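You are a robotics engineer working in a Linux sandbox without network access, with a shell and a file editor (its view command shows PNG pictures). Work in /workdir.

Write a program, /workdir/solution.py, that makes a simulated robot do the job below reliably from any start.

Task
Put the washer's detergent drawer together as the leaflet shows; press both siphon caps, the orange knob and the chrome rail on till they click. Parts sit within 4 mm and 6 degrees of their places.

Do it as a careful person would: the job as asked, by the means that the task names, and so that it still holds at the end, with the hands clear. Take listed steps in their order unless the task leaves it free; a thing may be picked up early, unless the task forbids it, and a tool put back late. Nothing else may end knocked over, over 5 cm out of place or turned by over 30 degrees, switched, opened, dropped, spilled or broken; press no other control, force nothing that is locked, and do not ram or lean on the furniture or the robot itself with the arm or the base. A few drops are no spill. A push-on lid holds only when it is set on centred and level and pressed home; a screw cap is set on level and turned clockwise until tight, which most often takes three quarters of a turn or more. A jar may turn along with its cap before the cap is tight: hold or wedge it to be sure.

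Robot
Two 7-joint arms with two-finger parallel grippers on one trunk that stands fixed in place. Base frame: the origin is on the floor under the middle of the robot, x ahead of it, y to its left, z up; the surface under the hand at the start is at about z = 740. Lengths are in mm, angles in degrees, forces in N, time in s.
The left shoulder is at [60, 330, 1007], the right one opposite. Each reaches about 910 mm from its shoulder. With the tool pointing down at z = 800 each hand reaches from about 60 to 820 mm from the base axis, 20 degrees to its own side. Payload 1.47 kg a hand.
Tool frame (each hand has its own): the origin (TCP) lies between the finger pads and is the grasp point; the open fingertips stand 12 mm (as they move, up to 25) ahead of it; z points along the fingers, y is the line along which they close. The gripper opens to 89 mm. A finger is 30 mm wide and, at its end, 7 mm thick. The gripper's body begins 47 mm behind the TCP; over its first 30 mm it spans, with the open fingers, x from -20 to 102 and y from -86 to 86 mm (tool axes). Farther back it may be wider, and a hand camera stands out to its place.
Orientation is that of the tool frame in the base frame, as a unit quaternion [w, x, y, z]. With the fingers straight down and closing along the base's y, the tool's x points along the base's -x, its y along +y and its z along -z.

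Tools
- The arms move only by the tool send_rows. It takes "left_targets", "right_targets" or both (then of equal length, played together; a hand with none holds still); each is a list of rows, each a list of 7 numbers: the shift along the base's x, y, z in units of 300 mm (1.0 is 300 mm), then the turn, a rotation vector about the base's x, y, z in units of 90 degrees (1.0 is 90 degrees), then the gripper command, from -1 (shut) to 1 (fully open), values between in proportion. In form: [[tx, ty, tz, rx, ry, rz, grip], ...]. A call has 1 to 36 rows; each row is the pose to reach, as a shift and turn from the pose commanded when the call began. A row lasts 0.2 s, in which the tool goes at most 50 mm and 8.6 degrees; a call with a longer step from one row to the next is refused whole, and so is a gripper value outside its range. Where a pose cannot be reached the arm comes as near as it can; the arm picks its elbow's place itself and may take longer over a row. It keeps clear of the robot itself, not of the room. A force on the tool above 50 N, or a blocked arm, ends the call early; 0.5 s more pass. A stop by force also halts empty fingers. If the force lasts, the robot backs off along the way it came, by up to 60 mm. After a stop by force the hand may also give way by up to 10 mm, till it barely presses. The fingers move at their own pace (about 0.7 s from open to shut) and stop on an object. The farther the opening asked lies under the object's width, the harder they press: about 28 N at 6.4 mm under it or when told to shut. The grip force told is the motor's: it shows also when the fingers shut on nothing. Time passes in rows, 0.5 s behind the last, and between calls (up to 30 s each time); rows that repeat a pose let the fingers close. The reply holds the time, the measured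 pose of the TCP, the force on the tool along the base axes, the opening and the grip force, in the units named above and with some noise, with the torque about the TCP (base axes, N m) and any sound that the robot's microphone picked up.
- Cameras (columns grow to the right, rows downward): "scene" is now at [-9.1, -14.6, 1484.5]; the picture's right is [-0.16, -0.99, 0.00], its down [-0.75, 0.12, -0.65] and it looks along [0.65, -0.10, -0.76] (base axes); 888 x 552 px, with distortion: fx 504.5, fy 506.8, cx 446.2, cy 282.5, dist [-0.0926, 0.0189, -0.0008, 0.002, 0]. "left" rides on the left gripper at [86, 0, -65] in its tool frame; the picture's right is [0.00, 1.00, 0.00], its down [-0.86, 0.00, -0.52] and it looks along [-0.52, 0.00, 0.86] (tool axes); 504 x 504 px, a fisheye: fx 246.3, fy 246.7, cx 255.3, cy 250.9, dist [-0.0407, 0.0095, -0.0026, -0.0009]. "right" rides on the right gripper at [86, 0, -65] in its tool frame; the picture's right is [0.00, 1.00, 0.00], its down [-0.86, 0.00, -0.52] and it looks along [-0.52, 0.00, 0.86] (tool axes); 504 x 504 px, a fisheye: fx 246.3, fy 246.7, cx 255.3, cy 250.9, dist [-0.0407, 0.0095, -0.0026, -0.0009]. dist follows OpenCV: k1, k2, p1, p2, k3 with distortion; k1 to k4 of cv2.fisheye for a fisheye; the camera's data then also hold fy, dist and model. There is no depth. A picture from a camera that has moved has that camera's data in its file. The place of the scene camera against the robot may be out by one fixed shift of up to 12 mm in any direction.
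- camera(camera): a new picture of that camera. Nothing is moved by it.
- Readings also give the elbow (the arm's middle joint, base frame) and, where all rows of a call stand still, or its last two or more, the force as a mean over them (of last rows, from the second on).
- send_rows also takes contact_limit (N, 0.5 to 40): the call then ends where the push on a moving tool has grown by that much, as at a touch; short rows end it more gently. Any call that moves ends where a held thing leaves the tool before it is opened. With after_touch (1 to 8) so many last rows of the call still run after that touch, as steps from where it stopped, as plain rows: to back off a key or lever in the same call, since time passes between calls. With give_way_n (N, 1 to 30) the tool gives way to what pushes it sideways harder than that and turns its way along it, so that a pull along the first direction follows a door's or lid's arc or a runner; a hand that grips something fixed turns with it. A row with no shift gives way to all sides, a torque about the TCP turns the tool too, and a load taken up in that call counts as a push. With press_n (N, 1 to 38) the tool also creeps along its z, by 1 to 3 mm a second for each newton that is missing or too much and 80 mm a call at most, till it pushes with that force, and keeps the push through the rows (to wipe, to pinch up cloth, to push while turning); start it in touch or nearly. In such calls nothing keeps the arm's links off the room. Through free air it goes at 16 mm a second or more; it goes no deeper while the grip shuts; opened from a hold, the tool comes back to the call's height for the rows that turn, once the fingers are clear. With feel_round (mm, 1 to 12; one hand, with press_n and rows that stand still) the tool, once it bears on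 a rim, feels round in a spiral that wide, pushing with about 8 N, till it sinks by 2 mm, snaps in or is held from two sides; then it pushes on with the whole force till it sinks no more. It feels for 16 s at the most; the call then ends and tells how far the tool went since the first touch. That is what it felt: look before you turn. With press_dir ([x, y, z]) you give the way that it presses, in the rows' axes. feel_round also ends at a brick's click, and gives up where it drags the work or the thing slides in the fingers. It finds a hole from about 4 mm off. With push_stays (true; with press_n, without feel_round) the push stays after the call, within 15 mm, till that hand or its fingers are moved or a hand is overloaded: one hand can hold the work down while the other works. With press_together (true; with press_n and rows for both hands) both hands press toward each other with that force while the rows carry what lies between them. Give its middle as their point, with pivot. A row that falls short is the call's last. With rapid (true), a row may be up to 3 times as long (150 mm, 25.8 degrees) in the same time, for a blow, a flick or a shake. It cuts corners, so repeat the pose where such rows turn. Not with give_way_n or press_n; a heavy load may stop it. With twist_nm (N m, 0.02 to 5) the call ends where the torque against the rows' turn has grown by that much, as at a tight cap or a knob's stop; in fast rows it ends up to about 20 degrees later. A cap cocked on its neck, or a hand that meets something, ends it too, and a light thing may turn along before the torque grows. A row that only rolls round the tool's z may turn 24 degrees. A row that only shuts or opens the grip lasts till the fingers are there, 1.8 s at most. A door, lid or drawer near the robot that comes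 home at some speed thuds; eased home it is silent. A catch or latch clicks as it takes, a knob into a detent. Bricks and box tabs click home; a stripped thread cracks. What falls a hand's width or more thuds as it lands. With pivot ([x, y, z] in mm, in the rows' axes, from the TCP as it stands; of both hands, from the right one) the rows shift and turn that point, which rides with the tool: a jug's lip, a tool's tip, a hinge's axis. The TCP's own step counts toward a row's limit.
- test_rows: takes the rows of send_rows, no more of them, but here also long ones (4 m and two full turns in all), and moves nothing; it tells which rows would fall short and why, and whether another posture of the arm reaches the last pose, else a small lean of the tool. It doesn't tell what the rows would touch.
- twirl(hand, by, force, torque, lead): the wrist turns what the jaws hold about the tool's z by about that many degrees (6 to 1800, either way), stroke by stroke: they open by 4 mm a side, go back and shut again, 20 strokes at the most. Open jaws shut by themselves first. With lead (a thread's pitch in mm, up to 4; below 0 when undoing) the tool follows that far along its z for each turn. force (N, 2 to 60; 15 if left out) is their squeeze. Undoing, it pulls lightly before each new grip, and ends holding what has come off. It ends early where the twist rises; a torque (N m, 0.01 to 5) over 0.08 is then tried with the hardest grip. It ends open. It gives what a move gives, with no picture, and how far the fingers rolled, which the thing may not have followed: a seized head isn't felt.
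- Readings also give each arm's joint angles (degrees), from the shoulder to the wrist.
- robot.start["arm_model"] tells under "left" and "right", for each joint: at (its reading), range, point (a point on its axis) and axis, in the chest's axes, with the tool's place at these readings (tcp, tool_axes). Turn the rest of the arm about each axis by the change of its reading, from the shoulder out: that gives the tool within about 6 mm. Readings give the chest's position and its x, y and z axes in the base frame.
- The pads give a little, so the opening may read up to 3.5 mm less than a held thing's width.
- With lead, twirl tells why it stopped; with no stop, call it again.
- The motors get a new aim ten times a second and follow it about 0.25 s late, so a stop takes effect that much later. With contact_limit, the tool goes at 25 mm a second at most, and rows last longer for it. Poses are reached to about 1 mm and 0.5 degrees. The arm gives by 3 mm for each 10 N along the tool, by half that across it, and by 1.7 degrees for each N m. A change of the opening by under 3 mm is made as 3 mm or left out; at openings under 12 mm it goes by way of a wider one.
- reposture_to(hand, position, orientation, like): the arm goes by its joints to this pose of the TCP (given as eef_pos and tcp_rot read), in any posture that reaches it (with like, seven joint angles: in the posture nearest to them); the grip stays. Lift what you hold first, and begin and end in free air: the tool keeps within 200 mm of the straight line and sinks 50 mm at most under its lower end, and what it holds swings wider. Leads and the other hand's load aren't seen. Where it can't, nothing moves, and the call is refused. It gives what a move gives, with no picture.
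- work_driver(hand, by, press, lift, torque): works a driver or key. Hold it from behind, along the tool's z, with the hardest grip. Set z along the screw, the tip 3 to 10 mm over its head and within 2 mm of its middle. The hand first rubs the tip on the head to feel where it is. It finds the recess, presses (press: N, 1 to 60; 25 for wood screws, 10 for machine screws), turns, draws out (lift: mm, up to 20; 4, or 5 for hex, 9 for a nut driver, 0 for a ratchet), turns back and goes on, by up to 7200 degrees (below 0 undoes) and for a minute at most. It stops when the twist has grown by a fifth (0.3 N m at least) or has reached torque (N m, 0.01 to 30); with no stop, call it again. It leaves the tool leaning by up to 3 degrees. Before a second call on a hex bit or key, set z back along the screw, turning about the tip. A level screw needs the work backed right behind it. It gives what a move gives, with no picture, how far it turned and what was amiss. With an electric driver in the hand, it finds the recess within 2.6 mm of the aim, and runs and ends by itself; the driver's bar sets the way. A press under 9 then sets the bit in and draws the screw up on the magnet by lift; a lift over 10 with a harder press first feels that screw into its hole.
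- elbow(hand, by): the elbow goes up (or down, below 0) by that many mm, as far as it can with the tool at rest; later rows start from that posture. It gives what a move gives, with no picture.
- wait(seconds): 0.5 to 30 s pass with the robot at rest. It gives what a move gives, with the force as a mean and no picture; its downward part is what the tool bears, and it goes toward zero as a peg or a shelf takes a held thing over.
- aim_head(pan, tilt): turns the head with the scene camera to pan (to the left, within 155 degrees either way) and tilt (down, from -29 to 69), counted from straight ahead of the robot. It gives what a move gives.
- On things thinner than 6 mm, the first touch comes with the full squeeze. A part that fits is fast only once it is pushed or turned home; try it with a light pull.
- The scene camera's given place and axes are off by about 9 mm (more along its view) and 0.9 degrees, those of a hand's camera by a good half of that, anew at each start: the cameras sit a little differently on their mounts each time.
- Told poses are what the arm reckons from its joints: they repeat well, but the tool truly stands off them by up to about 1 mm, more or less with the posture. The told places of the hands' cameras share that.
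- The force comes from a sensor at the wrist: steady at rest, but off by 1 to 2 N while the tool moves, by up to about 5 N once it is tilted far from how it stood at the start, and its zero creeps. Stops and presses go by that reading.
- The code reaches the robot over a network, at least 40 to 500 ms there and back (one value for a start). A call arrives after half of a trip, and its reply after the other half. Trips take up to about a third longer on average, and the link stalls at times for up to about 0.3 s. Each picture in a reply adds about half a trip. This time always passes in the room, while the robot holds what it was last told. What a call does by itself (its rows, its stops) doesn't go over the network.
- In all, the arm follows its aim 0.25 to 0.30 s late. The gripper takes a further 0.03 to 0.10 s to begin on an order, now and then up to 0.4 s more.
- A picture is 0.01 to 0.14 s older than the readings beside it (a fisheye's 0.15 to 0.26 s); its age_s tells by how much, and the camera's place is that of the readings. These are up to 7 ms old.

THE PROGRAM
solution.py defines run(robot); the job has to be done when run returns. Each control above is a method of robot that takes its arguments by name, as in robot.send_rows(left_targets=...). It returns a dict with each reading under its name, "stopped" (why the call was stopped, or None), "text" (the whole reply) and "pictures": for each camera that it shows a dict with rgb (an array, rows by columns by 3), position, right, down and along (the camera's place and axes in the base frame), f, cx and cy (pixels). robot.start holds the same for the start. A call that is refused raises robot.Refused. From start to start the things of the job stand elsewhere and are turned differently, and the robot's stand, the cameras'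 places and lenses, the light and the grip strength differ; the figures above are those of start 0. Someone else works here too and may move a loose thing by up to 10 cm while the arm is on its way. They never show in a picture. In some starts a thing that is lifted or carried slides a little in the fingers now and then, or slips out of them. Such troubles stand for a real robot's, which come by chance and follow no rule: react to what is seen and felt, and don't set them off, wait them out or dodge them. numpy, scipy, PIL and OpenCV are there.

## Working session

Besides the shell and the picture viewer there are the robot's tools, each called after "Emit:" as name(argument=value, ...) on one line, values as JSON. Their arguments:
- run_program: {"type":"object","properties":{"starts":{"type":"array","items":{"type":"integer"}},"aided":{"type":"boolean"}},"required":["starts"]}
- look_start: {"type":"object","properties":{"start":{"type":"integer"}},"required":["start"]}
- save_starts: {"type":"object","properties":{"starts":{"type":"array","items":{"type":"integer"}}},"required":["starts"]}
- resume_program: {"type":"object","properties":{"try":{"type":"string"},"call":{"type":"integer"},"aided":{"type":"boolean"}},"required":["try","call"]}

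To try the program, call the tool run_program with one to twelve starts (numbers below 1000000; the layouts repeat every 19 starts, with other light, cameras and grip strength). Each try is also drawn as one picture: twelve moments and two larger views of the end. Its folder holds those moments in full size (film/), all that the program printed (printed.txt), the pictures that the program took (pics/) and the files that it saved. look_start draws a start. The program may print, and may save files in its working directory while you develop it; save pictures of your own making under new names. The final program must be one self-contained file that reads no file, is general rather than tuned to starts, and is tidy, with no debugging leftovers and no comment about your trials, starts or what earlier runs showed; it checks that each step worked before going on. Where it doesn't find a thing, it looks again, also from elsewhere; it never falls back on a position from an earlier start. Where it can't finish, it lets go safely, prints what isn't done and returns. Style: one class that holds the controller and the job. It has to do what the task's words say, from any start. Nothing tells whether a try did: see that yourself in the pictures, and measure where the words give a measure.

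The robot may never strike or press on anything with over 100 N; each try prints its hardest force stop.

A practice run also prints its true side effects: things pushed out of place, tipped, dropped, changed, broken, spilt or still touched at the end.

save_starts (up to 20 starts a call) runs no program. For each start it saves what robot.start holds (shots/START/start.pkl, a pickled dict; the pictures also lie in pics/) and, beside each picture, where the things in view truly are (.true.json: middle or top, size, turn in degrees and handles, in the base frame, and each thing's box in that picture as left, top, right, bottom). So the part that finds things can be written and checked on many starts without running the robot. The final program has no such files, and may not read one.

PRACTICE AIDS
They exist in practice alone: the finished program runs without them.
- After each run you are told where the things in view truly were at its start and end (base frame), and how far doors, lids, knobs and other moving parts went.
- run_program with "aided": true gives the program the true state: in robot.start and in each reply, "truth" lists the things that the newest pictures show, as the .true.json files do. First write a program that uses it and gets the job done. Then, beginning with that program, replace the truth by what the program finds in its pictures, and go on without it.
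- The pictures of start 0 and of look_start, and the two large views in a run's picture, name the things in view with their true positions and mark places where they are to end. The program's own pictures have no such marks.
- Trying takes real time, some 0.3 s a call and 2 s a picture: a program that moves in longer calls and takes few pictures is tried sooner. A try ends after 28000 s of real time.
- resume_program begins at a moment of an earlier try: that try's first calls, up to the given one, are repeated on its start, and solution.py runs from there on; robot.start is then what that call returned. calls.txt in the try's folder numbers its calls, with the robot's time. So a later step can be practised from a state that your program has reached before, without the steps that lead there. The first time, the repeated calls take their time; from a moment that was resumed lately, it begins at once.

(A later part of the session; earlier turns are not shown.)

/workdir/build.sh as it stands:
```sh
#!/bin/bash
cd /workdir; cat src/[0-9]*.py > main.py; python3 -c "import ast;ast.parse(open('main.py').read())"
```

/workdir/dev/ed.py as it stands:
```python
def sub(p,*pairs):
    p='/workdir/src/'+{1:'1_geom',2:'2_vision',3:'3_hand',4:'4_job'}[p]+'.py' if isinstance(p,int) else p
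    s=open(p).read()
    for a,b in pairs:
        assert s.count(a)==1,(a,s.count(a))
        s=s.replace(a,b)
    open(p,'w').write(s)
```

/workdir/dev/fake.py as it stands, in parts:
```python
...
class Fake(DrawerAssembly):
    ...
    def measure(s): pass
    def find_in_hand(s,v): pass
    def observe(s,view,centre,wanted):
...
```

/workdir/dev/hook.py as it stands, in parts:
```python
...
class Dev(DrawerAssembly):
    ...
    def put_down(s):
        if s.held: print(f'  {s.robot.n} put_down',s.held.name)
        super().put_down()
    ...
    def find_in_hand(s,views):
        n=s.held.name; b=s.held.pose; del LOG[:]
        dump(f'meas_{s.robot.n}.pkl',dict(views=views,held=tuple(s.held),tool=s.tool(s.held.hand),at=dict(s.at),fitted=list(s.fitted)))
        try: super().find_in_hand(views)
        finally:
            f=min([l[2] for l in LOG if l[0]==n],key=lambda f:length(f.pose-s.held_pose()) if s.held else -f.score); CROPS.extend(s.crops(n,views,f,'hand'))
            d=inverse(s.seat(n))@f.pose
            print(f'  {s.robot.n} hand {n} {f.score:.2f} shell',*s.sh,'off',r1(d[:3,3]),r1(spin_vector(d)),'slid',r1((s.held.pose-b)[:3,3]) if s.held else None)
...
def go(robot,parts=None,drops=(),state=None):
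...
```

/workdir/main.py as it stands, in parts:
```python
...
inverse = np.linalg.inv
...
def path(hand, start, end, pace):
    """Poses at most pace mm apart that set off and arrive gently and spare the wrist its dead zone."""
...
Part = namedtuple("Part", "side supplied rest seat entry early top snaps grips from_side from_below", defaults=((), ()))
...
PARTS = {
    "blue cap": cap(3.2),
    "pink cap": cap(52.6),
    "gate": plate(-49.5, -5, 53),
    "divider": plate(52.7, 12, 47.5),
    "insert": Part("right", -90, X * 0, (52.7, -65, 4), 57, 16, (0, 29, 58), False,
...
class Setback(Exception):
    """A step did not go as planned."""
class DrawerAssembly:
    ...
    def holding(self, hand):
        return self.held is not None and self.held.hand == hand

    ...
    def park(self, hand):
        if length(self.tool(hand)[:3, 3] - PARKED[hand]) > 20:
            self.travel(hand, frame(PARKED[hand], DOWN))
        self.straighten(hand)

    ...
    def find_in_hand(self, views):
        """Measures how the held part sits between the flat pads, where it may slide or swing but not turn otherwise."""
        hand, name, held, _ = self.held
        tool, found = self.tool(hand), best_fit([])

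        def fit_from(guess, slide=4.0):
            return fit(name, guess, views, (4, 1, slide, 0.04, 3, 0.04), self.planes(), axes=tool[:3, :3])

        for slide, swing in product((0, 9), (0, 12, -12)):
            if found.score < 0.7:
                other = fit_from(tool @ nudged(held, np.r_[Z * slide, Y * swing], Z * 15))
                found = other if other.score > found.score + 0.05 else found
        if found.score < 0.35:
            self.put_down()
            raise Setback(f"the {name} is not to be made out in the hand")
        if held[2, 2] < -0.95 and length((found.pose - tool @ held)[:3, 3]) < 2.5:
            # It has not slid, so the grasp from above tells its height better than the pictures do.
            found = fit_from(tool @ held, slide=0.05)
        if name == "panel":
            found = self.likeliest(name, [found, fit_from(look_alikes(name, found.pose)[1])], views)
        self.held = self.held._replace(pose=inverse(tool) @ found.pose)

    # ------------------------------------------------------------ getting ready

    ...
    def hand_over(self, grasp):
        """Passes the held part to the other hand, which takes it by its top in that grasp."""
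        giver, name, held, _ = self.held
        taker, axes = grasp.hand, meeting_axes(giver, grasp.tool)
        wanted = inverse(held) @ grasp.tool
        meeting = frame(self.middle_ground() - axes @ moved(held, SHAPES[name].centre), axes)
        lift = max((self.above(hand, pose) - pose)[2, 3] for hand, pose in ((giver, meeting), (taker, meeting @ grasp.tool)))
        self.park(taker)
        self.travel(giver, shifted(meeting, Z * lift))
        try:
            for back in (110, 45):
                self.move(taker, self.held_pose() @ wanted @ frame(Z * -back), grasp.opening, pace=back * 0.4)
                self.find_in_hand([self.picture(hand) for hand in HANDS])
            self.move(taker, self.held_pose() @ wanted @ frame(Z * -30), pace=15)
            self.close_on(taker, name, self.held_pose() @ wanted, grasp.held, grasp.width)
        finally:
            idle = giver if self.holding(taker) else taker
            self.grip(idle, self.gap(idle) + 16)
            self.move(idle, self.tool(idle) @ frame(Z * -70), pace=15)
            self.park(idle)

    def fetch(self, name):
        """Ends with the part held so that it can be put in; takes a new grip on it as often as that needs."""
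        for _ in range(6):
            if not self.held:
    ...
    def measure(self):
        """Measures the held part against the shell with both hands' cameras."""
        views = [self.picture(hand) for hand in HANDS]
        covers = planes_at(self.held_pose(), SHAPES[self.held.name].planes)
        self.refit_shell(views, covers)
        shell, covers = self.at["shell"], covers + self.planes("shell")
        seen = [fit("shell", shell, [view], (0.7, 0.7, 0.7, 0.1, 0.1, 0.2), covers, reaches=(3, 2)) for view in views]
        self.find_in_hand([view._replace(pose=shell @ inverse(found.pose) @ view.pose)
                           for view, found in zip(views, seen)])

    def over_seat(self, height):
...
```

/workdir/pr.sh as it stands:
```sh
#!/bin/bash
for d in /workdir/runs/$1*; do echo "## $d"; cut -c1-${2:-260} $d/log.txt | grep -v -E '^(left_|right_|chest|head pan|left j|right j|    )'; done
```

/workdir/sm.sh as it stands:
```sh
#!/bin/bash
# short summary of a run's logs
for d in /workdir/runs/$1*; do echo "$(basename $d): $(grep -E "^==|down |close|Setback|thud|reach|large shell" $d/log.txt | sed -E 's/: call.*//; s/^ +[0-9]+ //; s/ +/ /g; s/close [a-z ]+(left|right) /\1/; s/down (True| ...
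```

Emit:
run_program(starts=[119,120,121,118])

```text
start 119: the program ran to its end; ended at 738 s after 412 calls; force stops 0; side effects: none; picture: runs/021_start119/film.png
truly, at the start (base frame, mm): detergent drawer shell middle [686.0, -68.0, 769.0], turned -91.0 degrees; liquid gate middle [779.0, 124.0, 775.0], turned -80.0 degrees; drawer divider middle [758.0, 242.0, 775.0], turned -80.0 degrees; prewash insert middle [663.0, -269.0, 773.0], turned -95.0 degrees; softener cover middle [651.0, -403.0, 756.0], turned -5.0 degrees; drawer front panel middle [790.0, -350.0, 782.0], turned -95.0 degrees; blue siphon cap middle [644.0, 111.0, 756.0], turned -22.0 degrees; pink siphon cap middle [629.0, 178.0, 757.0], turned -122.0 degrees; release knob middle [648.0, 233.0, 752.0], turned -80.0 degrees; chrome grip rail middle [726.0, -344.0, 751.0], turned -95.0 degrees; drawer insert tray middle [710.0, 172.0, 749.0], turned -80.0 degrees; hand towel middle [666.0, -759.0, 1173.0], its own corners [[545.0, -762.0, 1045.0], [784.0, -769.0, 1047.0], [782.0, -746.0, 1055.0], [548.0, -751.0, 1056.0]], 6% lying open
truly, at the end (base frame, mm): detergent drawer shell middle [437.0, -4.0, 769.0], turned 0.0 degrees; liquid gate middle [387.0, 0.0, 775.0], turned 0.0 degrees; drawer divider middle [489.0, 17.0, 775.0], turned 0.0 degrees; prewash insert middle [490.0, -60.0, 773.0], turned 0.0 degrees; softener cover middle [440.0, -48.0, 794.0], turned 0.0 degrees; drawer front panel middle [437.0, -106.0, 782.0], turned 0.0 degrees; blue siphon cap middle [440.0, 65.0, 779.0], turned -75.0 degrees; pink siphon cap middle [489.0, 65.0, 779.0], turned 68.0 degrees; release knob middle [387.0, 82.0, 798.0], turned -35.0 degrees; chrome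 grip rail middle [437.0, -109.0, 822.0], turned 0.0 degrees; drawer front tray middle [716.0, -343.0, 749.0], turned -95.0 degrees; drawer insert tray middle [712.0, 170.0, 749.0], turned -77.0 degrees
Setback: the insert slipped out of the fingers.
The drawer is put together.

start 120: the program ran to its end; ended at 673 s after 358 calls; force stops 0; side effects: none; picture: runs/021_start120/film.png
truly, at the start (base frame, mm): detergent drawer shell middle [576.0, -14.0, 769.0], turned 82.0 degrees; liquid gate middle [661.0, 172.0, 775.0], turned -90.0 degrees; drawer divider middle [661.0, 292.0, 775.0], turned -90.0 degrees; prewash insert middle [553.0, -207.0, 773.0], turned -84.0 degrees; softener cover middle [568.0, -342.0, 756.0], turned 6.0 degrees; drawer front panel middle [694.0, -262.0, 782.0], turned -84.0 degrees; blue siphon cap middle [521.0, 204.0, 757.0], turned 124.0 degrees; pink siphon cap middle [574.0, 250.0, 757.0], turned 14.0 degrees; release knob middle [551.0, 302.0, 752.0], turned -90.0 degrees; chrome grip rail middle [630.0, -269.0, 751.0], turned -84.0 degrees; drawer front tray middle [615.0, -271.0, 749.0], turned -84.0 degrees; drawer insert tray middle [601.0, 232.0, 749.0], turned -90.0 degrees
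truly, at the end (base frame, mm): detergent drawer shell middle [343.0, -8.0, 769.0], turned 0.0 degrees; liquid gate middle [294.0, -4.0, 775.0], turned 0.0 degrees; drawer divider middle [396.0, 13.0, 775.0], turned 0.0 degrees; prewash insert middle [395.0, -64.0, 773.0], turned -1.0 degrees; softener cover middle [347.0, -52.0, 794.0], turned 0.0 degrees; drawer front panel middle [343.0, -110.0, 782.0], turned 0.0 degrees; blue siphon cap middle [346.0, 61.0, 779.0], turned 101.0 degrees; pink siphon cap middle [396.0, 61.0, 779.0], turned 80.0 degrees; release knob middle [294.0, 78.0, 798.0], turned -29.0 degrees; chrome grip rail middle [343.0, -114.0, 822.0], turned 0.0 degrees; drawer front tray middle [615.0, -271.0, 749.0], turned -84.0 degrees; drawer insert tray middle [602.0, 231.0, 749.0], turned -89.0 degrees; hand towel middle [566.0, -709.0, 1173.0], its own corners [[445.0, -712.0, 1045.0], [684.0, -719.0, 1047.0], [682.0, -696.0, 1055.0], [448.0, -701.0, 1056.0]], 6% lying open
The drawer is put together.

start 121: the program ran to its end; ended at 646 s after 353 calls; force stops 0; side effects: none; picture: runs/021_start121/film.png
truly, at the start (base frame, mm): detergent drawer shell middle [510.0, -32.0, 769.0], turned 94.0 degrees; liquid gate middle [671.0, 159.0, 775.0], turned -92.0 degrees; drawer divider middle [675.0, 279.0, 775.0], turned -92.0 degrees; prewash insert middle [567.0, -206.0, 773.0], turned -100.0 degrees; softener cover middle [543.0, -338.0, 756.0], turned -10.0 degrees; drawer front panel middle [686.0, -298.0, 782.0], turned -100.0 degrees; blue siphon cap middle [602.0, 151.0, 757.0], turned 154.0 degrees; pink siphon cap middle [531.0, 173.0, 757.0], turned 132.0 degrees; release knob middle [566.0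, 293.0, 752.0], turned -92.0 degrees; chrome grip rail middle [623.0, -287.0, 751.0], turned -100.0 degrees; hand towel middle [566.0, -709.0, 1173.0], its own corners [[445.0, -712.0, 1045.0], [684.0, -719.0, 1047.0], [682.0, -696.0, 1055.0], [448.0, -701.0, 1056.0]], 6% lying open; drawer insert tray middle [613.0, 222.0, 749.0], turned -92.0 degrees
truly, at the end (base frame, mm): detergent drawer shell middle [335.0, -7.0, 769.0], turned 0.0 degrees; liquid gate middle [285.0, -3.0, 775.0], turned 0.0 degrees; drawer divider middle [387.0, 14.0, 775.0], turned 0.0 degrees; prewash insert middle [387.0, -63.0, 773.0], turned 0.0 degrees; softener cover middle [338.0, -50.0, 794.0], turned 0.0 degrees; drawer front panel middle [335.0, -109.0, 782.0], turned 0.0 degrees; blue siphon cap middle [338.0, 62.0, 779.0], turned 123.0 degrees; pink siphon cap middle [387.0, 62.0, 779.0], turned 88.0 degrees; release knob middle [285.0, 79.0, 798.0], turned -44.0 degrees; chrome grip rail middle [335.0, -113.0, 822.0], turned 0.0 degrees; drawer front tray middle [609.0, -284.0, 749.0], turned -100.0 degrees; drawer insert tray middle [612.0, 224.0, 749.0], turned -94.0 degrees; hand towel middle [566.0, -709.0, 1173.0], its own corners [[445.0, -712.0, 1045.0], [684.0, -719.0, 1047.0], [682.0, -696.0, 1055.0], [448.0, -701.0, 1056.0]], 6% lying open
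The drawer is put together.

start 118: the program ran to its end; ended at 786 s after 370 calls; force stops 0; side effects: none; picture: runs/021_start118/film.png
truly, at the start (base frame, mm): detergent drawer shell middle [650.0, -44.0, 769.0], turned 96.0 degrees; liquid gate middle [710.0, 147.0, 775.0], turned -89.0 degrees; drawer divider middle [708.0, 267.0, 775.0], turned -89.0 degrees; prewash insert middle [603.0, -241.0, 773.0], turned -91.0 degrees; softener cover middle [599.0, -376.0, 756.0], turned -1.0 degrees; drawer front panel middle [735.0, -314.0, 782.0], turned -91.0 degrees; blue siphon cap middle [564.0, 220.0, 757.0], turned 29.0 degrees; pink siphon cap middle [571.0, 115.0, 756.0], turned 69.0 degrees; release knob middle [598.0, 276.0, 752.0], turned -89.0 degrees; chrome grip rail middle [671.0, -313.0, 751.0], turned -91.0 degrees; drawer front tray middle [656.0, -312.0, 749.0], turned -91.0 degrees; drawer insert tray middle [649.0, 206.0, 749.0], turned -89.0 degrees
truly, at the end (base frame, mm): detergent drawer shell middle [389.0, -8.0, 769.0], turned 1.0 degrees; liquid gate middle [339.0, -4.0, 775.0], turned 1.0 degrees; drawer divider middle [441.0, 13.0, 775.0], turned 1.0 degrees; prewash insert middle [443.0, -63.0, 773.0], turned 1.0 degrees; softener cover middle [392.0, -51.0, 794.0], turned 0.0 degrees; drawer front panel middle [391.0, -110.0, 782.0], turned 1.0 degrees; blue siphon cap middle [391.0, 61.0, 779.0], turned 150.0 degrees; pink siphon cap middle [441.0, 62.0, 779.0], turned 107.0 degrees; release knob middle [338.0, 77.0, 798.0], turned -37.0 degrees; chrome grip rail middle [391.0, -114.0, 822.0], turned 1.0 degrees; drawer front tray middle [656.0, -312.0, 749.0], turned -91.0 degrees;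 drawer insert tray middle [654.0, 201.0, 749.0], turned -84.0 degrees
Setback: the views of the shell do not agree.
The drawer is put together.
```

```bash
cd /workdir && ls runs/021_start119 | grep -v -E 'meas_|state_' | tr '\n' ' '; echo; ./sm.sh 021 | cut -c1-700; ./pr.sh 021_start119 150 | sed -n '/== insert/,/== cover/p' | head -40
```

```text
calls.txt exam_226.pkl exam_284.pkl film film.png fits0.png fits1.png fits2.png log.txt pics printed.txt solution.py 
021_start118: S S Setback: the views of the shell do not agree. S S S blue cap l19 r26 v1.1 pink cap l19 r26 v1.5 gate l12 v1.1 divider l12 v0.2 insert r60 v2. cover r30 v0.6 knob l24 v1.7 panel r13.5 v44.9 v0.4 rail r22 v0.3 inspect 
021_start119: S S S blue cap l19 r26 v2.6 pink cap l19 r26 v2.3 gate l12 v1. divider l12 v0.9 insert r60 Setback: the insert slipped out of the fingers. S r60 l60 v5.2 cover r30 v1.6 knob l24 v1.2 panel r13.5 v0. rail r22 v0.9 inspect 
021_start120: S S S blue cap l19 r26 v0. pink cap l19 r26 v-1. gate l12 v0.9 divider l12 v0.4 insert r60 v1.9 cover r30 v0.8 knob l24 v1.5 panel r13.5 v46.2 v0.6 rail r22 v2.1 inspect 
021_start121: S S S blue cap l19 r26 v2.9 pink cap l19 r26 v1.3 gate l12 v0.6 divider l12 v0.7 insert r60 v0.6 cover r30 v0.2 knob l24 v1.3 panel r13.5 v1.2 rail r22 v1.5 inspect 
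== insert: call 196 t=355.1 real=723 cpu=16
  198 locate insert 0.57 [ 663.1 -269.2  773.3] x-96 z-175 tilt0
  202 locate insert 0.84 [ 664.  -269.2  773.5] x-95 z-161 tilt0
  202 grasp insert right put in -69 [ 663.9 -269.2  810.   -94.8   -0.    -0.1] 60 78 cpu 0.1
  204 locate insert 0.82 [ 663.6 -269.5  773.2] x-95 z-137 tilt0
  207 close insert right [ 663.5 -269.6  809.8  -94.8   -0.    -0.1] 60 60.4
  [209 t=380.5] stopped in row 5 (right hand): the held thing left the tool; the commanded pose is now the measured one
Setback: the insert slipped out of the fingers.
  214 large shell 0.96 [436.4   4.2 740.2] -1
  226 examine insert [ 682.1 -254.7  758.2] True [0.72, 0.71, 0.45, 0.48, 0.77, 0.71, 0.74, 0.73] [ 679.5 -255.6  771.7] x[ 0.1  0.1 -1. ] z[0.4 0.9 0
  226 grasp insert right hand over 126 [ 673.9 -267.1  781.  -115.4   -0.5   -1. ] 60 78 cpu 0.1
  229 locate insert 0.69 [ 679.6 -255.7  771.4] x58 z65 tilt80
  232 close insert right [ 674.  -267.2  780.7 -115.5   -0.5   -1. ] 60 60.4
  233 hand_over put in 60 78
  238 hand insert 0.37 shell 0.92 [-0.2  0.9] off [114.4 -42.3 108.6] [-33.9  25.6  91. ] slid [-1.9  0.5  0.3]
  241 hand insert 0.39 shell 0.92 [-0.2  0.9] off [114.2 -41.9 106.3] [-32.9  24.7  91.3] slid [1.2 0.2 2. ]
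  244 close insert left [595.3 -65.8 903.  -85.7 -36.2  -6.3] 60 60.4
  251 hand insert 0.64 shell 0.73 [-0.7  0.3] off [ 2.6  0.1 92.2] [ 0.  -2.7  0.4] slid [ 1.5  0.2 -0. ]
  254 hand insert 0.60 shell 0.71 [ 0.  -0.2] off [ 1.2  0.1 52.7] [ 0.1 -2.  -0.3] slid [ 1.5 -0.1 -0. ]
  257 hand insert 0.63 shell 0.69 [0.1 0.3] off [-0.2 -0.8 53.1] [-0.4  0.2  0.2] slid [-0.5 -0.1  0. ]
  259 down False [0.  0.3 5.2]
  259 release [0.  0.3 5.2]
  267 touch 4 True 61.5 [-0.2  0.2  1.1]
== cover: call 268 t=481.8 real=995 cpu=27
```

```bash
cd /workdir && ./pr.sh 021_start118 150 | grep -E '^==|end t' | tr '\n' ';' | sed 's/real=[0-9]* //g'; echo; ./pr.sh 021_start118 150 | sed -n '/== blue cap/,/== gate/p' | head -50
```

```text
== blue cap: call 54 t=127.9 cpu=11;== pink cap: call 99 t=220.4 cpu=14;== gate: call 148 t=320.9 cpu=16;== divider: call 179 t=387.8 cpu=18;== insert: call 209 t=453.2 cpu=19;== cover: call 240 t=519.9 cpu=23;== knob: call 271 t=582.2 cpu=26;== panel: call 301 t=643.5 cpu=27;== rail: call 335 t=713.5 cpu=30;== inspect: call 362 t=768.4 cpu=33;end t=786.1 cpu=33;
== blue cap: call 54 t=127.9 real=203 cpu=11
  56 locate blue cap 0.97 [562.6 221.2 757.1] x-53 z-60 tilt86
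  56 grasp blue cap left hand over 150 [555.6 233.3 778.3 -59.8  -0.    0. ] 19 37 cpu 0.2
  59 locate blue cap 0.96 [563.8 220.1 757.6] x-35 z-61 tilt89
  63 locate blue cap 0.93 [564.1 219.7 757.9] x-22 z-62 tilt89
  66 close blue cap left [558.6 229.8 776.6 -61.5  10.5   5.7] 19 18.1
  67 hand_over put in 26 44
  72 hand blue cap 0.57 shell off [ 161.7 -104.1   88.3] [ 34.7 -27.2  90.1] slid [-0.9  0.7  1.5]
  75 hand blue cap 0.62 shell off [ 161.6 -102.5   90. ] [ 36.7 -29.   89.5] slid [-0.3 -0.1 -2.4]
  78 close blue cap right [557.4 -80.5 886.9 -65.5  41.4   6.7] 26 25.6
  85 hand blue cap 0.60 shell 0.96 [-0.5 -0.8] off [ 1.4 -0.1 84.1] [-0.2 -1.8 -0.1] slid [ 0.6  1.1 -0. ]
  88 hand blue cap 0.60 shell 0.93 [ 0.  -0.3] off [ 0.2 -0.5 44.2] [ 0.1 -0.1 -0.2] slid [ 0.1  0.2 -0. ]
  90 down True [-0.3  1.3  1.1]
  90 release [-0.3  1.3  1.1]
  97 touch 4 True 67.3 [0.4 0.  0.8]
  [98 t=218.4] heard: snap | stopped 
  98 touch 38 True 65.8 [-0.4 -1.1  1.8]
== pink cap: call 99 t=220.4 real=404 cpu=14
  103 locate pink cap 0.86 [570.3 114.5 757.2] x1 z-30 tilt86
  103 grasp pink cap left hand over 167 [560.4 120.3 775.2 -30.1   6.   10.4] 19 37 cpu 0.2
  108 locate pink cap 0.88 [571.7 113.9 757.9] x-16 z-30 tilt84
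  112 locate pink cap 0.97 [571.  114.3 757.8] x-21 z-30 tilt83
  115 close pink cap left [559.  121.4 775.3 -30.4  -0.    0. ] 19 18.3
  116 hand_over put in 26 44
  121 hand pink cap 0.64 shell 0.98 [-0.5  0.7] off [ 114.1 -102.8   88.7] [ 36.9 -29.7  88.4] slid [-0.7  0.4  2.3]
  124 hand pink cap 0.54 shell 0.98 [-0.5  0.7] off [ 113.9 -102.7   89. ] [ 37.2 -29.9  88.1] slid [ 0.1  0.1 -0.3]
  127 close pink cap right [557.6 -81.5 885.3 -46.5  42.4   6.2] 26 25.6
  134 hand pink cap 0.74 shell 0.91 [0.3 0.4] off [ 0.3 -0.6 84. ] [-0.  -0.4 -0.2] slid [0.3 0.9 0. ]
  137 hand pink cap 0.69 shell 0.91 [-0.  -0.1] off [-0.2 -0.1 44. ] [ 0.  -0.4  0.3] slid [-0.3  0.2 -0. ]
  139 down True [0.2 0.7 1.5]
  139 release [0.2 0.7 1.5]
  146 touch 4 True 67.3 [0.1 0.  0.4]
  [147 t=318.8] heard: snap | stopped 
  147 touch 38 True 66.0 [-0.3  0.6  0.9]
== gate: call 148 t=320.9 real=608 cpu=16
```

```bash
cd /workdir && cat dev/mv.py | cut -c1-260; grep -n "def draw" -A12 dev/dv.py | cut -c1-200; python3 dev/mv.py runs/021_start119/meas_238.pkl runs/021_start119/meas_241.pkl runs/021_start118/meas_72.pkl runs/021_start118/meas_124.pkl 2>&1 | tail -3
```

```text
from dv import *
rows=[]
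for f in sys.argv[1:]:
    d=load('/workdir/runs/'+f+'.pkl'); hand,name,held,w=d['held']; tool=d['tool']
    planes=[fc for n,p in d['at'].items() if 'tray' not in n for fc in planes_at(p,SHAPES[n].planes)]
    r=fit(name,tool@held,d['views'],(4,1,4,.04,3,.04),planes,axes=tool[:3,:3])
    print(f,round(r.score,2),show(inverse(tool)@r.pose@frame(axes=DOWN)))
    rows+= [draw(v,name,r.pose,m,size=330,pad=14) for v,m in zip(d['views'],r.matches)]
sheet('/tmp/m.png',[rows[i:i+4] for i in range(0,len(rows),4)])
21:def draw(view,n,pose,match,s=3,pad=12,size=None):
22-    px=project(view,moved(pose,SHAPES[n].corners)); lo=np.clip(px.min(0)-pad,0,view.rgb.shape[1]-30).astype(int); hi=np.maximum(px.max(0)+pad,lo+20).astype(int)
23-    im=view.rgb[lo[1]:hi[1],lo[0]:hi[0],::-1]
24-    if im.size==0: return np.zeros((20,20,3),np.uint8)
25-    if size: s=size/max(im.shape[:2])
26-    im=cv2.resize(im,None,fx=s,fy=s,interpolation=cv2.INTER_CUBIC)
27-    if match is not None and len(match[0]):
28-        r=misses(view,pose,match)
29-        for p,w,e in zip(project(view,moved(pose,match[0])),match[3],r):
30-            cv2.circle(im,tuple(np.round(((p-lo+.5)*s-.5)*8).astype(int)),8,(0,255,0) if w>.3 and abs(e)<1 else (0,0,255),-1,cv2.LINE_AA,3)
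31-    return im
32-def sheet(f,rows):
33-    rs=[]
    d=pickle.load(open(f,'rb')); d['views']=[View(cv2.imdecode(v[0],1),*v[1:]) for v in d['views']]; return d
                  ~~~~^^^^^^^^
FileNotFoundError: [Errno 2] No such file or directory: '/workdir/runs/runs/021_start119/meas_238.pkl.pkl'
```

```bash
cd /workdir && python3 dev/mv.py 021_start119/meas_238 021_start119/meas_241 021_start118/meas_72 021_start118/meas_124 2>&1 | tail -4
```

```text
021_start119/meas_238 0.37 [ 12.92   0.49  14.37 113.4    0.   139.78]
021_start119/meas_241 0.39 [ 14.11   0.69  16.34 111.95   0.   140.94]
021_start118/meas_72 0.57 [ -11.86    0.65   23.12  112.45    0.   -140.55]
021_start118/meas_124 0.54 [ -13.44    0.47   22.04  120.87    0.   -133.38]
```

View /tmp/m.png

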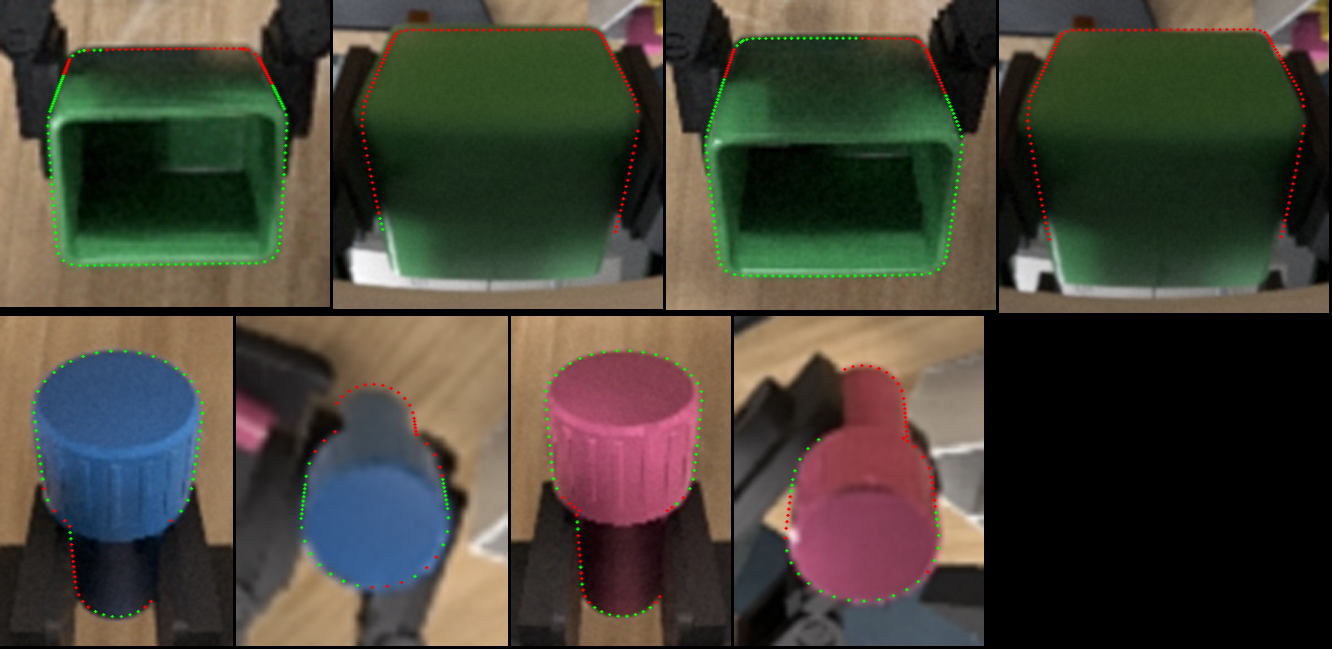

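```bash
cd /workdir && python3 - <<'EOF'
import sys; sys.path.insert(0,'dev')
from ed import sub
sub(4,('''        """Measures how the held part sits between the flat pads, where it may slide or swing but not turn otherwise."""
''','''        """Measures how the held part has slid or swung between the flat pads; returns whether it was made out."""
'''),
("""        if found.score < 0.35:
            self.put_down()
            raise Setback(f"the {name} is not to be made out in the hand")
""","""        if found.score < 0.33:
            return False
"""),
("""        self.held = self.held._replace(pose=inverse(tool) @ found.pose)
""","""        self.held = self.held._replace(pose=inverse(tool) @ found.pose)
        return True
"""),
("""        self.find_in_hand([view._replace(pose=shell @ inverse(found.pose) @ view.pose)
                           for view, found in zip(views, seen)])
""","""        if not self.find_in_hand([view._replace(pose=shell @ inverse(found.pose) @ view.pose)
                                  for view, found in zip(views, seen)]):
            self.put_down()
            raise Setback("the part is not to be made out in the hand")
"""),
("""            self.park(idle)

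""","""            self.park(idle)
            if self.holding(giver):
                self.put_down()

"""))
sub('/workdir/dev/hook.py',("        try: super().find_in_hand(views)","        try: return super().find_in_hand(views)"))
sub('/workdir/dev/fake.py',("def find_in_hand(s,v): pass","def find_in_hand(s,v): return True"))
EOF
./build.sh; for s in 118 120 119 121; do ./pr.sh 021_start$s 150 | sed -n '/== panel/,/== rail/p' | grep -E 'hand|down'; echo; done
```

```text
  316 hand panel 0.76 shell 0.89 [0.2 0.4] off [-1.3 -1.1 92.1] [ 0.1 -0.   0.2] slid [-0.9  0.9 -0.1]
  319 hand panel 0.81 shell 0.9 [-0.1 -0.1] off [-0.3 -0.  51.9] [0.  0.4 0.2] slid [-0.2  0.  -0.1]
  321 down True [ 0.7  0.2 44.9]
  324 hand panel 0.80 shell 0.85 [1.1 1. ] off [-0.7 -1.4 52.7] [-0.3 -0.  -0.1] slid [-0.3  0.3 -0.1]
  327 down True [ 1.  -0.7  0.4]

  303 hand panel 0.81 shell 0.89 [0.5 1.7] off [ 0.3 -2.1 91.7] [-0.3  0.3 -0.2] slid [ 1.5  0.1 -0. ]
  306 hand panel 0.82 shell 0.87 [-0.  -0.1] off [-0.5  0.3 52. ] [ 0.1 -0.2 -0.1] slid [-0.6 -0.1 -0. ]
  308 down True [ 1.5  1.1 46.2]
  311 hand panel 0.82 shell 0.88 [0.5 0.2] off [-1.1 -1.5 51.9] [-0.3  0.2 -0.6] slid [ 0.4 -0.1  0. ]
  314 down True [1.1 0.  0.6]

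  361 hand panel 0.64 shell 0.77 [0.9 1. ] off [-0.4 -2.3 92.3] [ 0.1 -0.8  0.1] slid [ 0.8  0.7 -0. ]
  364 hand panel 0.69 shell 0.75 [-0.1 -0.1] off [-0.7 -1.1 52. ] [-0.   0.7  0.2] slid [-0.8  0.9 -0.1]
  366 down True [1.3 0.3 0. ]

  304 hand panel 0.76 shell 0.9 [0.3 0.4] off [ 1.   0.3 91.3] [ 0.  -0.3  0.3] slid [ 0.6  0.2 -0. ]
  307 hand panel 0.80 shell 0.86 [-0.3 -0. ] off [ 0.6 -0.2 52.2] [ 0.1 -0.1 -0.1] slid [ 0.2  0.1 -0. ]
  309 down True [0.5 0.8 1.2]
```

```bash
cd /workdir && for d in runs/016* runs/017* runs/021*; do echo "$(basename $d | cut -c10-): $(sed -n '/== panel/,/== rail/p' $d/log.txt | grep -E 'down' | sed -E 's/.*\[ *([-0-9.]+) +([-0-9.]+) +([-0-9.]+) *\]/(\1,\2,\3)/' | tr '\n' ' ') | $(sed -n '/== rail/,/== insp/p' $d/log.txt | grep -E 'down' | sed -E 's/.*\[ *([-0-9.]+) +([-0-9.]+) +([-0-9.]+) *\]/(\1,\2,\3)/' | tr '\n' ' ')"; done | cut -c1-150
```

```text
102:  | 
103:  | 
104:  | 
105:  | 
107:  | 
109:  | 
100: (0.2,0.3,0.6)  | (1.1,0.6,1.2) 
101: (1.,0.4,1.5)  | (0.5,0.7,0.9) 
106: (-0.2,0.3,46.4) (0.5,-0.,1.4)  | (0.6,1.2,2.1) 
108: (1.7,1.,5.5) (1.7,0.9,5.7) (2.1,0.8,6.1) (1.5,0.,6.2) (2.3,0.8,6.6) (1.6,0.,5.6) (1.,0.5,7.4) (1.4,-0.1,6.6) (1.1,1.8,46.6) (2.2,0.4,7.) (0.7,-0.
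110: (1.1,0.,1.9)  | (0.4,0.9,2.) 
111: (0.7,-0.2,1.6)  | (0.6,0.5,2.5) 
112: (2.4,0.5,5.3) (1.4,1.6,5.6) (2.4,0.5,5.5) (2.5,1.,5.6) (1.1,0.5,0.8)  | (0.5,0.9,1.7) 
95: (-0.5,0.7,47.2) (0.4,-1.6,1.1)  | (0.9,0.5,3.2) 
96: (0.8,0.9,1.2)  | (1.4,0.3,2.3) 
97: (0.6,0.1,1.7)  | (-0.,1.4,2.9) 
98: (1.6,0.4,45.8) (0.2,-0.3,1.)  | (0.9,1.1,2.2) 
99: (0.6,0.7,1.2)  | (1.,0.7,2.9) 
118: (0.7,0.2,44.9) (1.,-0.7,0.4)  | (0.4,-0.3,0.3) 
119: (1.3,0.3,0.)  | (1.,0.7,0.9) 
120: (1.5,1.1,46.2) (1.1,0.,0.6)  | (0.3,0.9,2.1) 
121: (0.5,0.8,1.2)  | (0.5,0.2,1.5) sed: can't read runs/016_start102/log.txt: No such file or directory
sed: can't read runs/016_start102/log.txt: No such file or directory
sed: can't read runs/016_start103/log.txt: No such file or directory
sed: can't read runs/016_start103/log.txt: No such file or directory
sed: can't read runs/016_start104/log.txt: No such file or directory
sed: can't read runs/016_start104/log.txt: No such file or directory
sed: can't read runs/016_start105/log.txt: No such file or directory
sed: can't read runs/016_start105/log.txt: No such file or directory
sed: can't read runs/016_start107/log.txt: No such file or directory
sed: can't read runs/016_start107/log.txt: No such file or directory
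sed: can't read runs/016_start109/log.txt: No such file or directory
sed: can't read runs/016_start109/log.txt: No such file or directory
```

```bash
cd /workdir && python3 - <<'EOF'
import sys; sys.path.insert(0,'dev')
from ed import sub
sub(3,('"panel": Part("right", -90, X * 0, (0, -116, 4)','"panel": Part("right", -90, X * 0, (0, -116.4, 4)'))
EOF
./build.sh; cat > solution.py <<'EOF'
import sys; sys.path.insert(0,'/workdir/dev')
from hook import *
Dev.drop_rows=(2,16)
def run(robot): go(robot,parts=list(PARTS),drops=list(PARTS))
EOF
```

```text
(no output)
```

Emit:
run_program(starts=[0,1,2,3])

```text
start 0: the program ran to its end; ended at 1526 s after 781 calls; force stops 0; side effects: none; picture: runs/022_start0/film.png
truly, at the start (base frame, mm): detergent drawer shell middle [677.0, -59.0, 769.0], turned -78.0 degrees; liquid gate middle [710.0, 157.0, 775.0], turned -97.0 degrees; drawer divider middle [725.0, 276.0, 775.0], turned -97.0 degrees; prewash insert middle [614.0, -249.0, 773.0], turned -99.0 degrees; softener cover middle [594.0, -383.0, 756.0], turned -9.0 degrees; drawer front panel middle [736.0, -338.0, 782.0], turned -99.0 degrees; blue siphon cap middle [664.0, 208.0, 757.0], turned -72.0 degrees; pink siphon cap middle [549.0, 155.0, 757.0], turned 85.0 degrees; release knob middle [617.0, 299.0, 752.0], turned -97.0 degrees; chrome grip rail middle [673.0, -329.0, 751.0], turned -99.0 degrees; drawer front tray middle [658.0, -327.0, 749.0], turned -99.0 degrees; drawer insert tray middle [658.0, 223.0, 749.0], turned -97.0 degrees
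truly, at the end (base frame, mm): detergent drawer shell middle [400.0, -12.0, 769.0], turned -1.0 degrees; liquid gate middle [350.0, -7.0, 775.0], turned -1.0 degrees; drawer divider middle [453.0, 9.0, 775.0], turned 179.0 degrees; prewash insert middle [453.0, -69.0, 773.0], turned 179.0 degrees; softener cover middle [402.0, -55.0, 794.0], turned -1.0 degrees; drawer front panel middle [399.0, -114.0, 782.0], turned -1.0 degrees; blue siphon cap middle [403.0, 57.0, 779.0], turned 177.0 degrees; pink siphon cap middle [453.0, 57.0, 779.0], turned -39.0 degrees; release knob middle [351.0, 75.0, 798.0], turned -104.0 degrees; chrome grip rail middle [399.0, -117.0, 822.0], turned 0.0 degrees; drawer front tray middle [658.0, -327.0, 749.0], turned -99.0 degrees; drawer insert tray middle [656.0, 227.0, 749.0], turned -100.0 degrees
Setback: the pink cap slipped out of the fingers.
Setback: the gate slipped out of the fingers.
Setback: the divider slipped out of the fingers.
Setback: the insert slipped out of the fingers.
Setback: the cover slipped out of the fingers.
Setback: the knob slipped out of the fingers.
Setback: the panel slipped out of the fingers.
Setback: the rail slipped out of the fingers.

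start 1: the program ran to its end; ended at 1864 s after 915 calls; force stops 1, the hardest at 60 N; side effects: dose cover is still touched; picture: runs/022_start1/film.png
truly, at the start (base frame, mm): detergent drawer shell middle [604.0, -41.0, 769.0], turned -75.0 degrees; liquid gate middle [662.0, 162.0, 775.0], turned -86.0 degrees; drawer divider middle [655.0, 281.0, 775.0], turned -86.0 degrees; prewash insert middle [557.0, -243.0, 773.0], turned -85.0 degrees; softener cover middle [568.0, -378.0, 756.0], turned 5.0 degrees; drawer front panel middle [696.0, -302.0, 782.0], turned -85.0 degrees; blue siphon cap middle [501.0, 221.0, 757.0], turned 78.0 degrees; pink siphon cap middle [563.0, 137.0, 757.0], turned 114.0 degrees; release knob middle [544.0, 285.0, 752.0], turned -86.0 degrees; chrome grip rail middle [633.0, -307.0, 751.0], turned -85.0 degrees; drawer insert tray middle [598.0, 218.0, 749.0], turned -86.0 degrees; drawer front tray middle [618.0, -308.0, 749.0], turned -85.0 degrees
truly, at the end (base frame, mm): detergent drawer shell middle [585.0, -2.0, 769.0], turned 36.0 degrees; liquid gate middle [542.0, -28.0, 775.0], turned 36.0 degrees; drawer divider middle [614.0, 45.0, 775.0], turned 36.0 degrees; prewash insert middle [634.0, 16.0, 805.0], turned 37.0 degrees; softener cover middle [578.0, -39.0, 809.0], turned 1.0 degrees; drawer front panel middle [696.0, -302.0, 782.0], turned -85.0 degrees; blue siphon cap middle [546.0, 55.0, 779.0], turned -142.0 degrees; pink siphon cap middle [586.0, 84.0, 779.0], turned 125.0 degrees; release knob middle [587.0, 284.0, 752.0], turned -62.0 degrees; chrome grip rail middle [633.0, -307.0, 751.0], turned -85.0 degrees; drawer front tray middle [618.0, -308.0, 749.0],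 turned -85.0 degrees; detergent drawer leaflet middle [882.0, -143.0, 873.0], turned -95.0 degrees; drawer insert tray middle [666.0, 246.0, 749.0], turned -60.0 degrees; small red t-shirt middle [864.0, 255.0, 764.0], its own corners (two of the hem, then the upper outer ends) [[867.0, 222.0, 741.0], [881.0, 244.0, 741.0], [843.0, 303.0, 741.0], [942.0, 231.0, 747.0]], the middle of its top edge [802.0, 261.0, 754.0], 23% lying open
Setback: the shell has been moved.
Setback: the shell has been moved.
Setback: the shell has been moved.
FAILED cover
raise Setback
main.Setback
raise Setback(self.reading["stopped"])
main.Setback: stopped in row 8 (right hand): the force on the tool passed its limit at 60 N (the readings are

start 2: the program ran to its end; ended at 1430 s after 714 calls; force stops 0; side effects: none; picture: runs/022_start2/film.png
truly, at the start (base frame, mm): detergent drawer shell middle [622.0, 39.0, 769.0], turned -97.0 degrees; liquid gate middle [673.0, 256.0, 775.0], turned -90.0 degrees; drawer divider middle [674.0, 376.0, 775.0], turned -90.0 degrees; prewash insert middle [545.0, -158.0, 773.0], turned -84.0 degrees; softener cover middle [558.0, -292.0, 756.0], turned 6.0 degrees; drawer front panel middle [685.0, -214.0, 782.0], turned -84.0 degrees; blue siphon cap middle [616.0, 255.0, 757.0], turned 47.0 degrees; pink siphon cap middle [636.0, 361.0, 757.0], turned 83.0 degrees; release knob middle [564.0, 387.0, 752.0], turned -90.0 degrees; chrome grip rail middle [621.0, -221.0, 751.0], turned -84.0 degrees; drawer insert tray middle [613.0, 316.0, 749.0], turned -90.0 degrees; drawer front tray middle [606.0, -222.0, 749.0], turned -84.0 degrees
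truly, at the end (base frame, mm): detergent drawer shell middle [331.0, -9.0, 769.0], turned 0.0 degrees; liquid gate middle [281.0, -5.0, 775.0], turned -180.0 degrees; drawer divider middle [383.0, 12.0, 775.0], turned 0.0 degrees; prewash insert middle [385.0, -66.0, 773.0], turned -180.0 degrees; softener cover middle [334.0, -53.0, 794.0], turned 0.0 degrees; drawer front panel middle [332.0, -111.0, 782.0], turned 0.0 degrees; blue siphon cap middle [334.0, 60.0, 779.0], turned -156.0 degrees; pink siphon cap middle [383.0, 60.0, 779.0], turned 17.0 degrees; release knob middle [281.0, 77.0, 798.0], turned -56.0 degrees; chrome grip rail middle [332.0, -115.0, 822.0], turned 0.0 degrees; hand towel middle [566.0, -609.0, 1173.0], its own corners [[445.0, -612.0, 1045.0], [684.0, -619.0, 1047.0], [682.0, -596.0, 1055.0], [448.0, -601.0, 1056.0]], 6% lying open; drawer insert tray middle [617.0, 312.0, 749.0], turned -86.0 degrees; drawer front tray middle [606.0, -222.0, 749.0], turned -84.0 degrees
Setback: the gate slipped out of the fingers.
Setback: the divider slipped out of the fingers.
Setback: the insert slipped out of the fingers.
Setback: the cover slipped out of the fingers.
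Setback: the knob slipped out of the fingers.
Setback: the panel slipped out of the fingers.
Setback: the fingers met something on the way to the panel.
Setback: the rail slipped out of the fingers.

start 3: the program ran to its end; ended at 1314 s after 651 calls; force stops 0; side effects: none; picture: runs/022_start3/film.png
truly, at the start (base frame, mm): detergent drawer shell middle [597.0, -19.0, 769.0], turned -82.0 degrees; liquid gate middle [668.0, 171.0, 775.0], turned -86.0 degrees; drawer divider middle [660.0, 290.0, 775.0], turned -86.0 degrees; prewash insert middle [550.0, -208.0, 773.0], turned -84.0 degrees; softener cover middle [565.0, -342.0, 756.0], turned 6.0 degrees; drawer front panel middle [690.0, -263.0, 782.0], turned -84.0 degrees; blue siphon cap middle [624.0, 131.0, 757.0], turned 168.0 degrees; pink siphon cap middle [589.0, 179.0, 757.0], turned -123.0 degrees; release knob middle [550.0, 294.0, 752.0], turned -86.0 degrees; chrome grip rail middle [627.0, -270.0, 751.0], turned -84.0 degrees; drawer front tray middle [612.0, -272.0, 749.0], turned -84.0 degrees; drawer insert tray middle [604.0, 227.0, 749.0], turned -86.0 degrees
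truly, at the end (base frame, mm): detergent drawer shell middle [349.0, 2.0, 769.0], turned 0.0 degrees; liquid gate middle [299.0, 6.0, 775.0], turned 0.0 degrees; drawer divider middle [452.0, 146.0, 745.0], turned -130.0 degrees; prewash insert middle [401.0, -55.0, 773.0], turned 1.0 degrees; softener cover middle [352.0, -42.0, 794.0], turned 0.0 degrees; drawer front panel middle [348.0, -100.0, 782.0], turned 0.0 degrees; blue siphon cap middle [352.0, 71.0, 779.0], turned 160.0 degrees; pink siphon cap middle [402.0, 70.0, 779.0], turned 63.0 degrees; release knob middle [300.0, 88.0, 798.0], turned 34.0 degrees; chrome grip rail middle [348.0, -104.0, 822.0], turned 0.0 degrees; drawer front tray middle [612.0, -272.0, 749.0], turned -84.0 degrees; drawer insert tray middle [604.0, 227.0, 749.0], turned -86.0 degrees; hand towel middle [566.0, -709.0, 1173.0], its own corners [[445.0, -712.0, 1045.0], [684.0, -719.0, 1047.0], [682.0, -696.0, 1055.0], [448.0, -701.0, 1056.0]], 6% lying open
Setback: there is no room to take the divider.
Setback: there is no room to take the divider.
FAILED divider
Setback: the insert slipped out of the fingers.
Setback: the cover slipped out of the fingers.
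Setback: the knob slipped out of the fingers.
Setback: the panel slipped out of the fingers.
Setback: the rail slipped out of the fingers.
```

```bash
cd /workdir && ./sm.sh 022 | sed -E 's/Setback: the [a-z ]+ slipped out of the fingers./SLIP/g; s/\{heard: [a-z]+[^}]*\}//g; s/Setback: //g' | cut -c1-900; ./pr.sh 022_start1 140 | sed -n '/== insert/,/== cover/p' | grep -v 'large shell' | head -40
```

```text
022_start0: S S S blue cap l19 SLIP S r19 the fingers met something on the way to the blue cap. S grasp blue cap right put down 389 [ 820.1 -155.4 771.8 65.5 20.5 -12.7] 26 44 cpu 0.0 r26 the fingers met something on the way to the blue cap. S grasp blue cap right put down 421 [ 816.4 -148.5 774. 64.8 -8.5 -18.1] 26 44 cpu 0.1 r26 put_down blue cap r19 l26 v0.5 pink cap l19 SLIP S r19 l26 v1.7 gate l12 SLIP S l53 r12 v2.2 divider l12 SLIP S r47.5 l12 v2.1 insert r60 SLIP S r46 l60 v2.4 cover r30 SLIP S r30 v0.1 knob l24  SLIP S l24 r24 v2.2 panel r13.5 SLIP S r69 l13.5 v0.9 rail r22  SLIP S r22 v1.4 
022_start1: S S S blue cap l19 SLIP S l19 the fingers met something on the way to the blue cap. S l19 r26 v1.3 pink cap l19  SLIP S r19 l26 v2. gate l12 SLIP S there is no room to take the gate. S there is no room to take the gate. S there is no room to take the gate. S there is no room to take the gate. S grasp gate left put down 466 [461.7 3.4 765. -38.1 6.9 9.8] 61 79 cpu 4.4 l61 r53 v14.3 divider l12 SLIP S l47.5 r12 v1.3 insert r60 SLIP S the insert is not to be seen. S the insert is not to be seen. S the insert is not to be seen. S the insert is not to be seen. S the insert is not to be seen. cover r30 SLIP S r30 the shell has been moved. S the shell has been moved. S the shell has been moved. S the shell has been moved. S the shell has been moved. put_down cover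  raise Setback main.Setback  raise Setback(self.reading["stopped"]) main.stopped in row 8 (right hand): the force on the
022_start2: S S S blue cap l19 SLIP S l19 r26 v1.5 pink cap l19  SLIP S grasp pink cap left put down 354 [650.2 394.4 775.8 -0.4 -7.2 -11.9] 54 64 cpu 1.2 l54 put_down pink cap l19 r26 v0. gate l12 SLIP S l53 r12 v1.1 divider l12  SLIP S l47.5 r12 v0.4 insert r60  SLIP S r60 l60 v4.6 cover r30  SLIP S r30 v0.9 knob l24  SLIP S l24 v2.6 panel r13.5 SLIP S r69 the fingers met something on the way to the panel. S r69 hand_over put down 13.5 31.5 l13.5 put_down panel l13.5 v0.9 rail r22  SLIP S r22 v0.8 
022_start3: S S S blue cap l19  SLIP S l19 r26 v1.1 pink cap l19  SLIP S l19 r26 v2. gate l12 SLIP S grasp gate left put down 409 [ 470.9 112.6 770.7 -121.4 -4. -6.5] 61 79 cpu 2.1 l61 r53 v13.7 divider l12  SLIP S there is no room to take the divider. S there is no room to take the divider. S there is no room to take the divider. S there is no room to take the divider. S there is no room to take the divider. insert r60  SLIP S r60 v2.3 cover r30  SLIP S r30 v0.5 knob l24 SLIP S l24 v2.1 panel r13.5 SLIP S l69 r13.5 v1.4 rail r22  SLIP S r22 v0.7 
== insert: call 446 t=993.9 real=1251 cpu=75
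  449 locate insert 0.71 [ 557.8 -243.1  773.3] x94 z84 tilt0
  451 locate insert 0.95 [ 557.4 -243.4  773.5] x96 z-94 tilt0
  451 grasp insert right put in -65 [ 557.3 -243.4  810.   -84.4    0.    -0. ] 60 78 cpu 0.1
  453 locate insert 0.82 [ 557.  -244.1  773.2] x94 z-95 tilt0
  456 close insert right [ 557.  -244.2  809.8  -85.7    0.    -0. ] 60 60.0
  forced drop at row 14 [379.  -64.5 901.8]
Setback: the insert slipped out of the fingers.
  481 examine insert [368.8 -22.2 758.2] False [] False
Setback: the insert is not to be seen.
  559 examine insert [354.4 -37.7 758.2] False [] False
  570 examine insert [353.9  -5.8 758.2] False [] False
Setback: the insert is not to be seen.
  629 examine insert [354.7 -38.3 758.2] False [] False
  640 examine insert [353.3  -6.2 758.2] False [] False
Setback: the insert is not to be seen.
  699 examine insert [354.5 -37.6 758.2] False [] False
  710 examine insert [353.4  -5.7 758.2] False [] False
Setback: the insert is not to be seen.
  769 examine insert [354.7 -37.7 758.2] False [] False
  780 examine insert [353.4  -5.6 758.2] False [] False
Setback: the insert is not to be seen.
FAILED insert 
== cover: call 799 t=1635.2 real=1680 cpu=89
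```

```bash
cd /workdir && cat dev/pics.py | cut -c1-220; ls runs/022_start1/pics | awk -F_ '$1>=470 && $1<=482' | grep png | tr '\n' ' '; ls runs/022_start1/pics | wc -l; ls runs/022_start1/pics | tail -3; grep -n -m3 -E '^ *4(70|81)' runs/022_start1/calls.txt | cut -c1-150
```

```text
"pics.py RUN t0 t1 [size] : contact sheet of the program's pictures between two robot times"
from dv import *
d=glob.glob('/workdir/runs/'+sys.argv[1]+'*')[0]; t0,t1=float(sys.argv[2]),float(sys.argv[3]); size=int(sys.argv[4]) if len(sys.argv)>4 else 380
calls=[l.split() for l in open(d+'/calls.txt') if l[0].isdigit()]; times=[(int(c[0]),float(c[1])) for c in calls if c[3]=='camera']
fs=[f for f in sorted(glob.glob(d+'/pics/*.png')) if not f.split('/')[-1].startswith('000')]
if len(fs)!=len(times): print('mismatch',len(fs),len(times),fs[:4],times[:4])
out=[]
for f,(n,t) in zip(fs,times):
    if t0<=t<=t1:
        im=cv2.imread(f); im=cv2.resize(im,(size,size),interpolation=cv2.INTER_AREA); cv2.putText(im,f'{f.split("/")[-1][:-4]} c{n} {t:.0f}s',(2,12),0,.45,(0,255,255),1); out.append(im)
k=1520//size; sheet('/tmp/m.png',[out[i:i+k] for i in range(0,len(out),k)]); print(len(out))
472_left.png 473_right.png 475_left.png 476_right.png 594
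976_left.png
977_right.json
977_right.png
470:470 1046.5 s camera
481:481 1069.8 s camera
```

```bash
cd /workdir && python3 dev/pics.py 022_start1 1040 1070 300
```

```text
5
```

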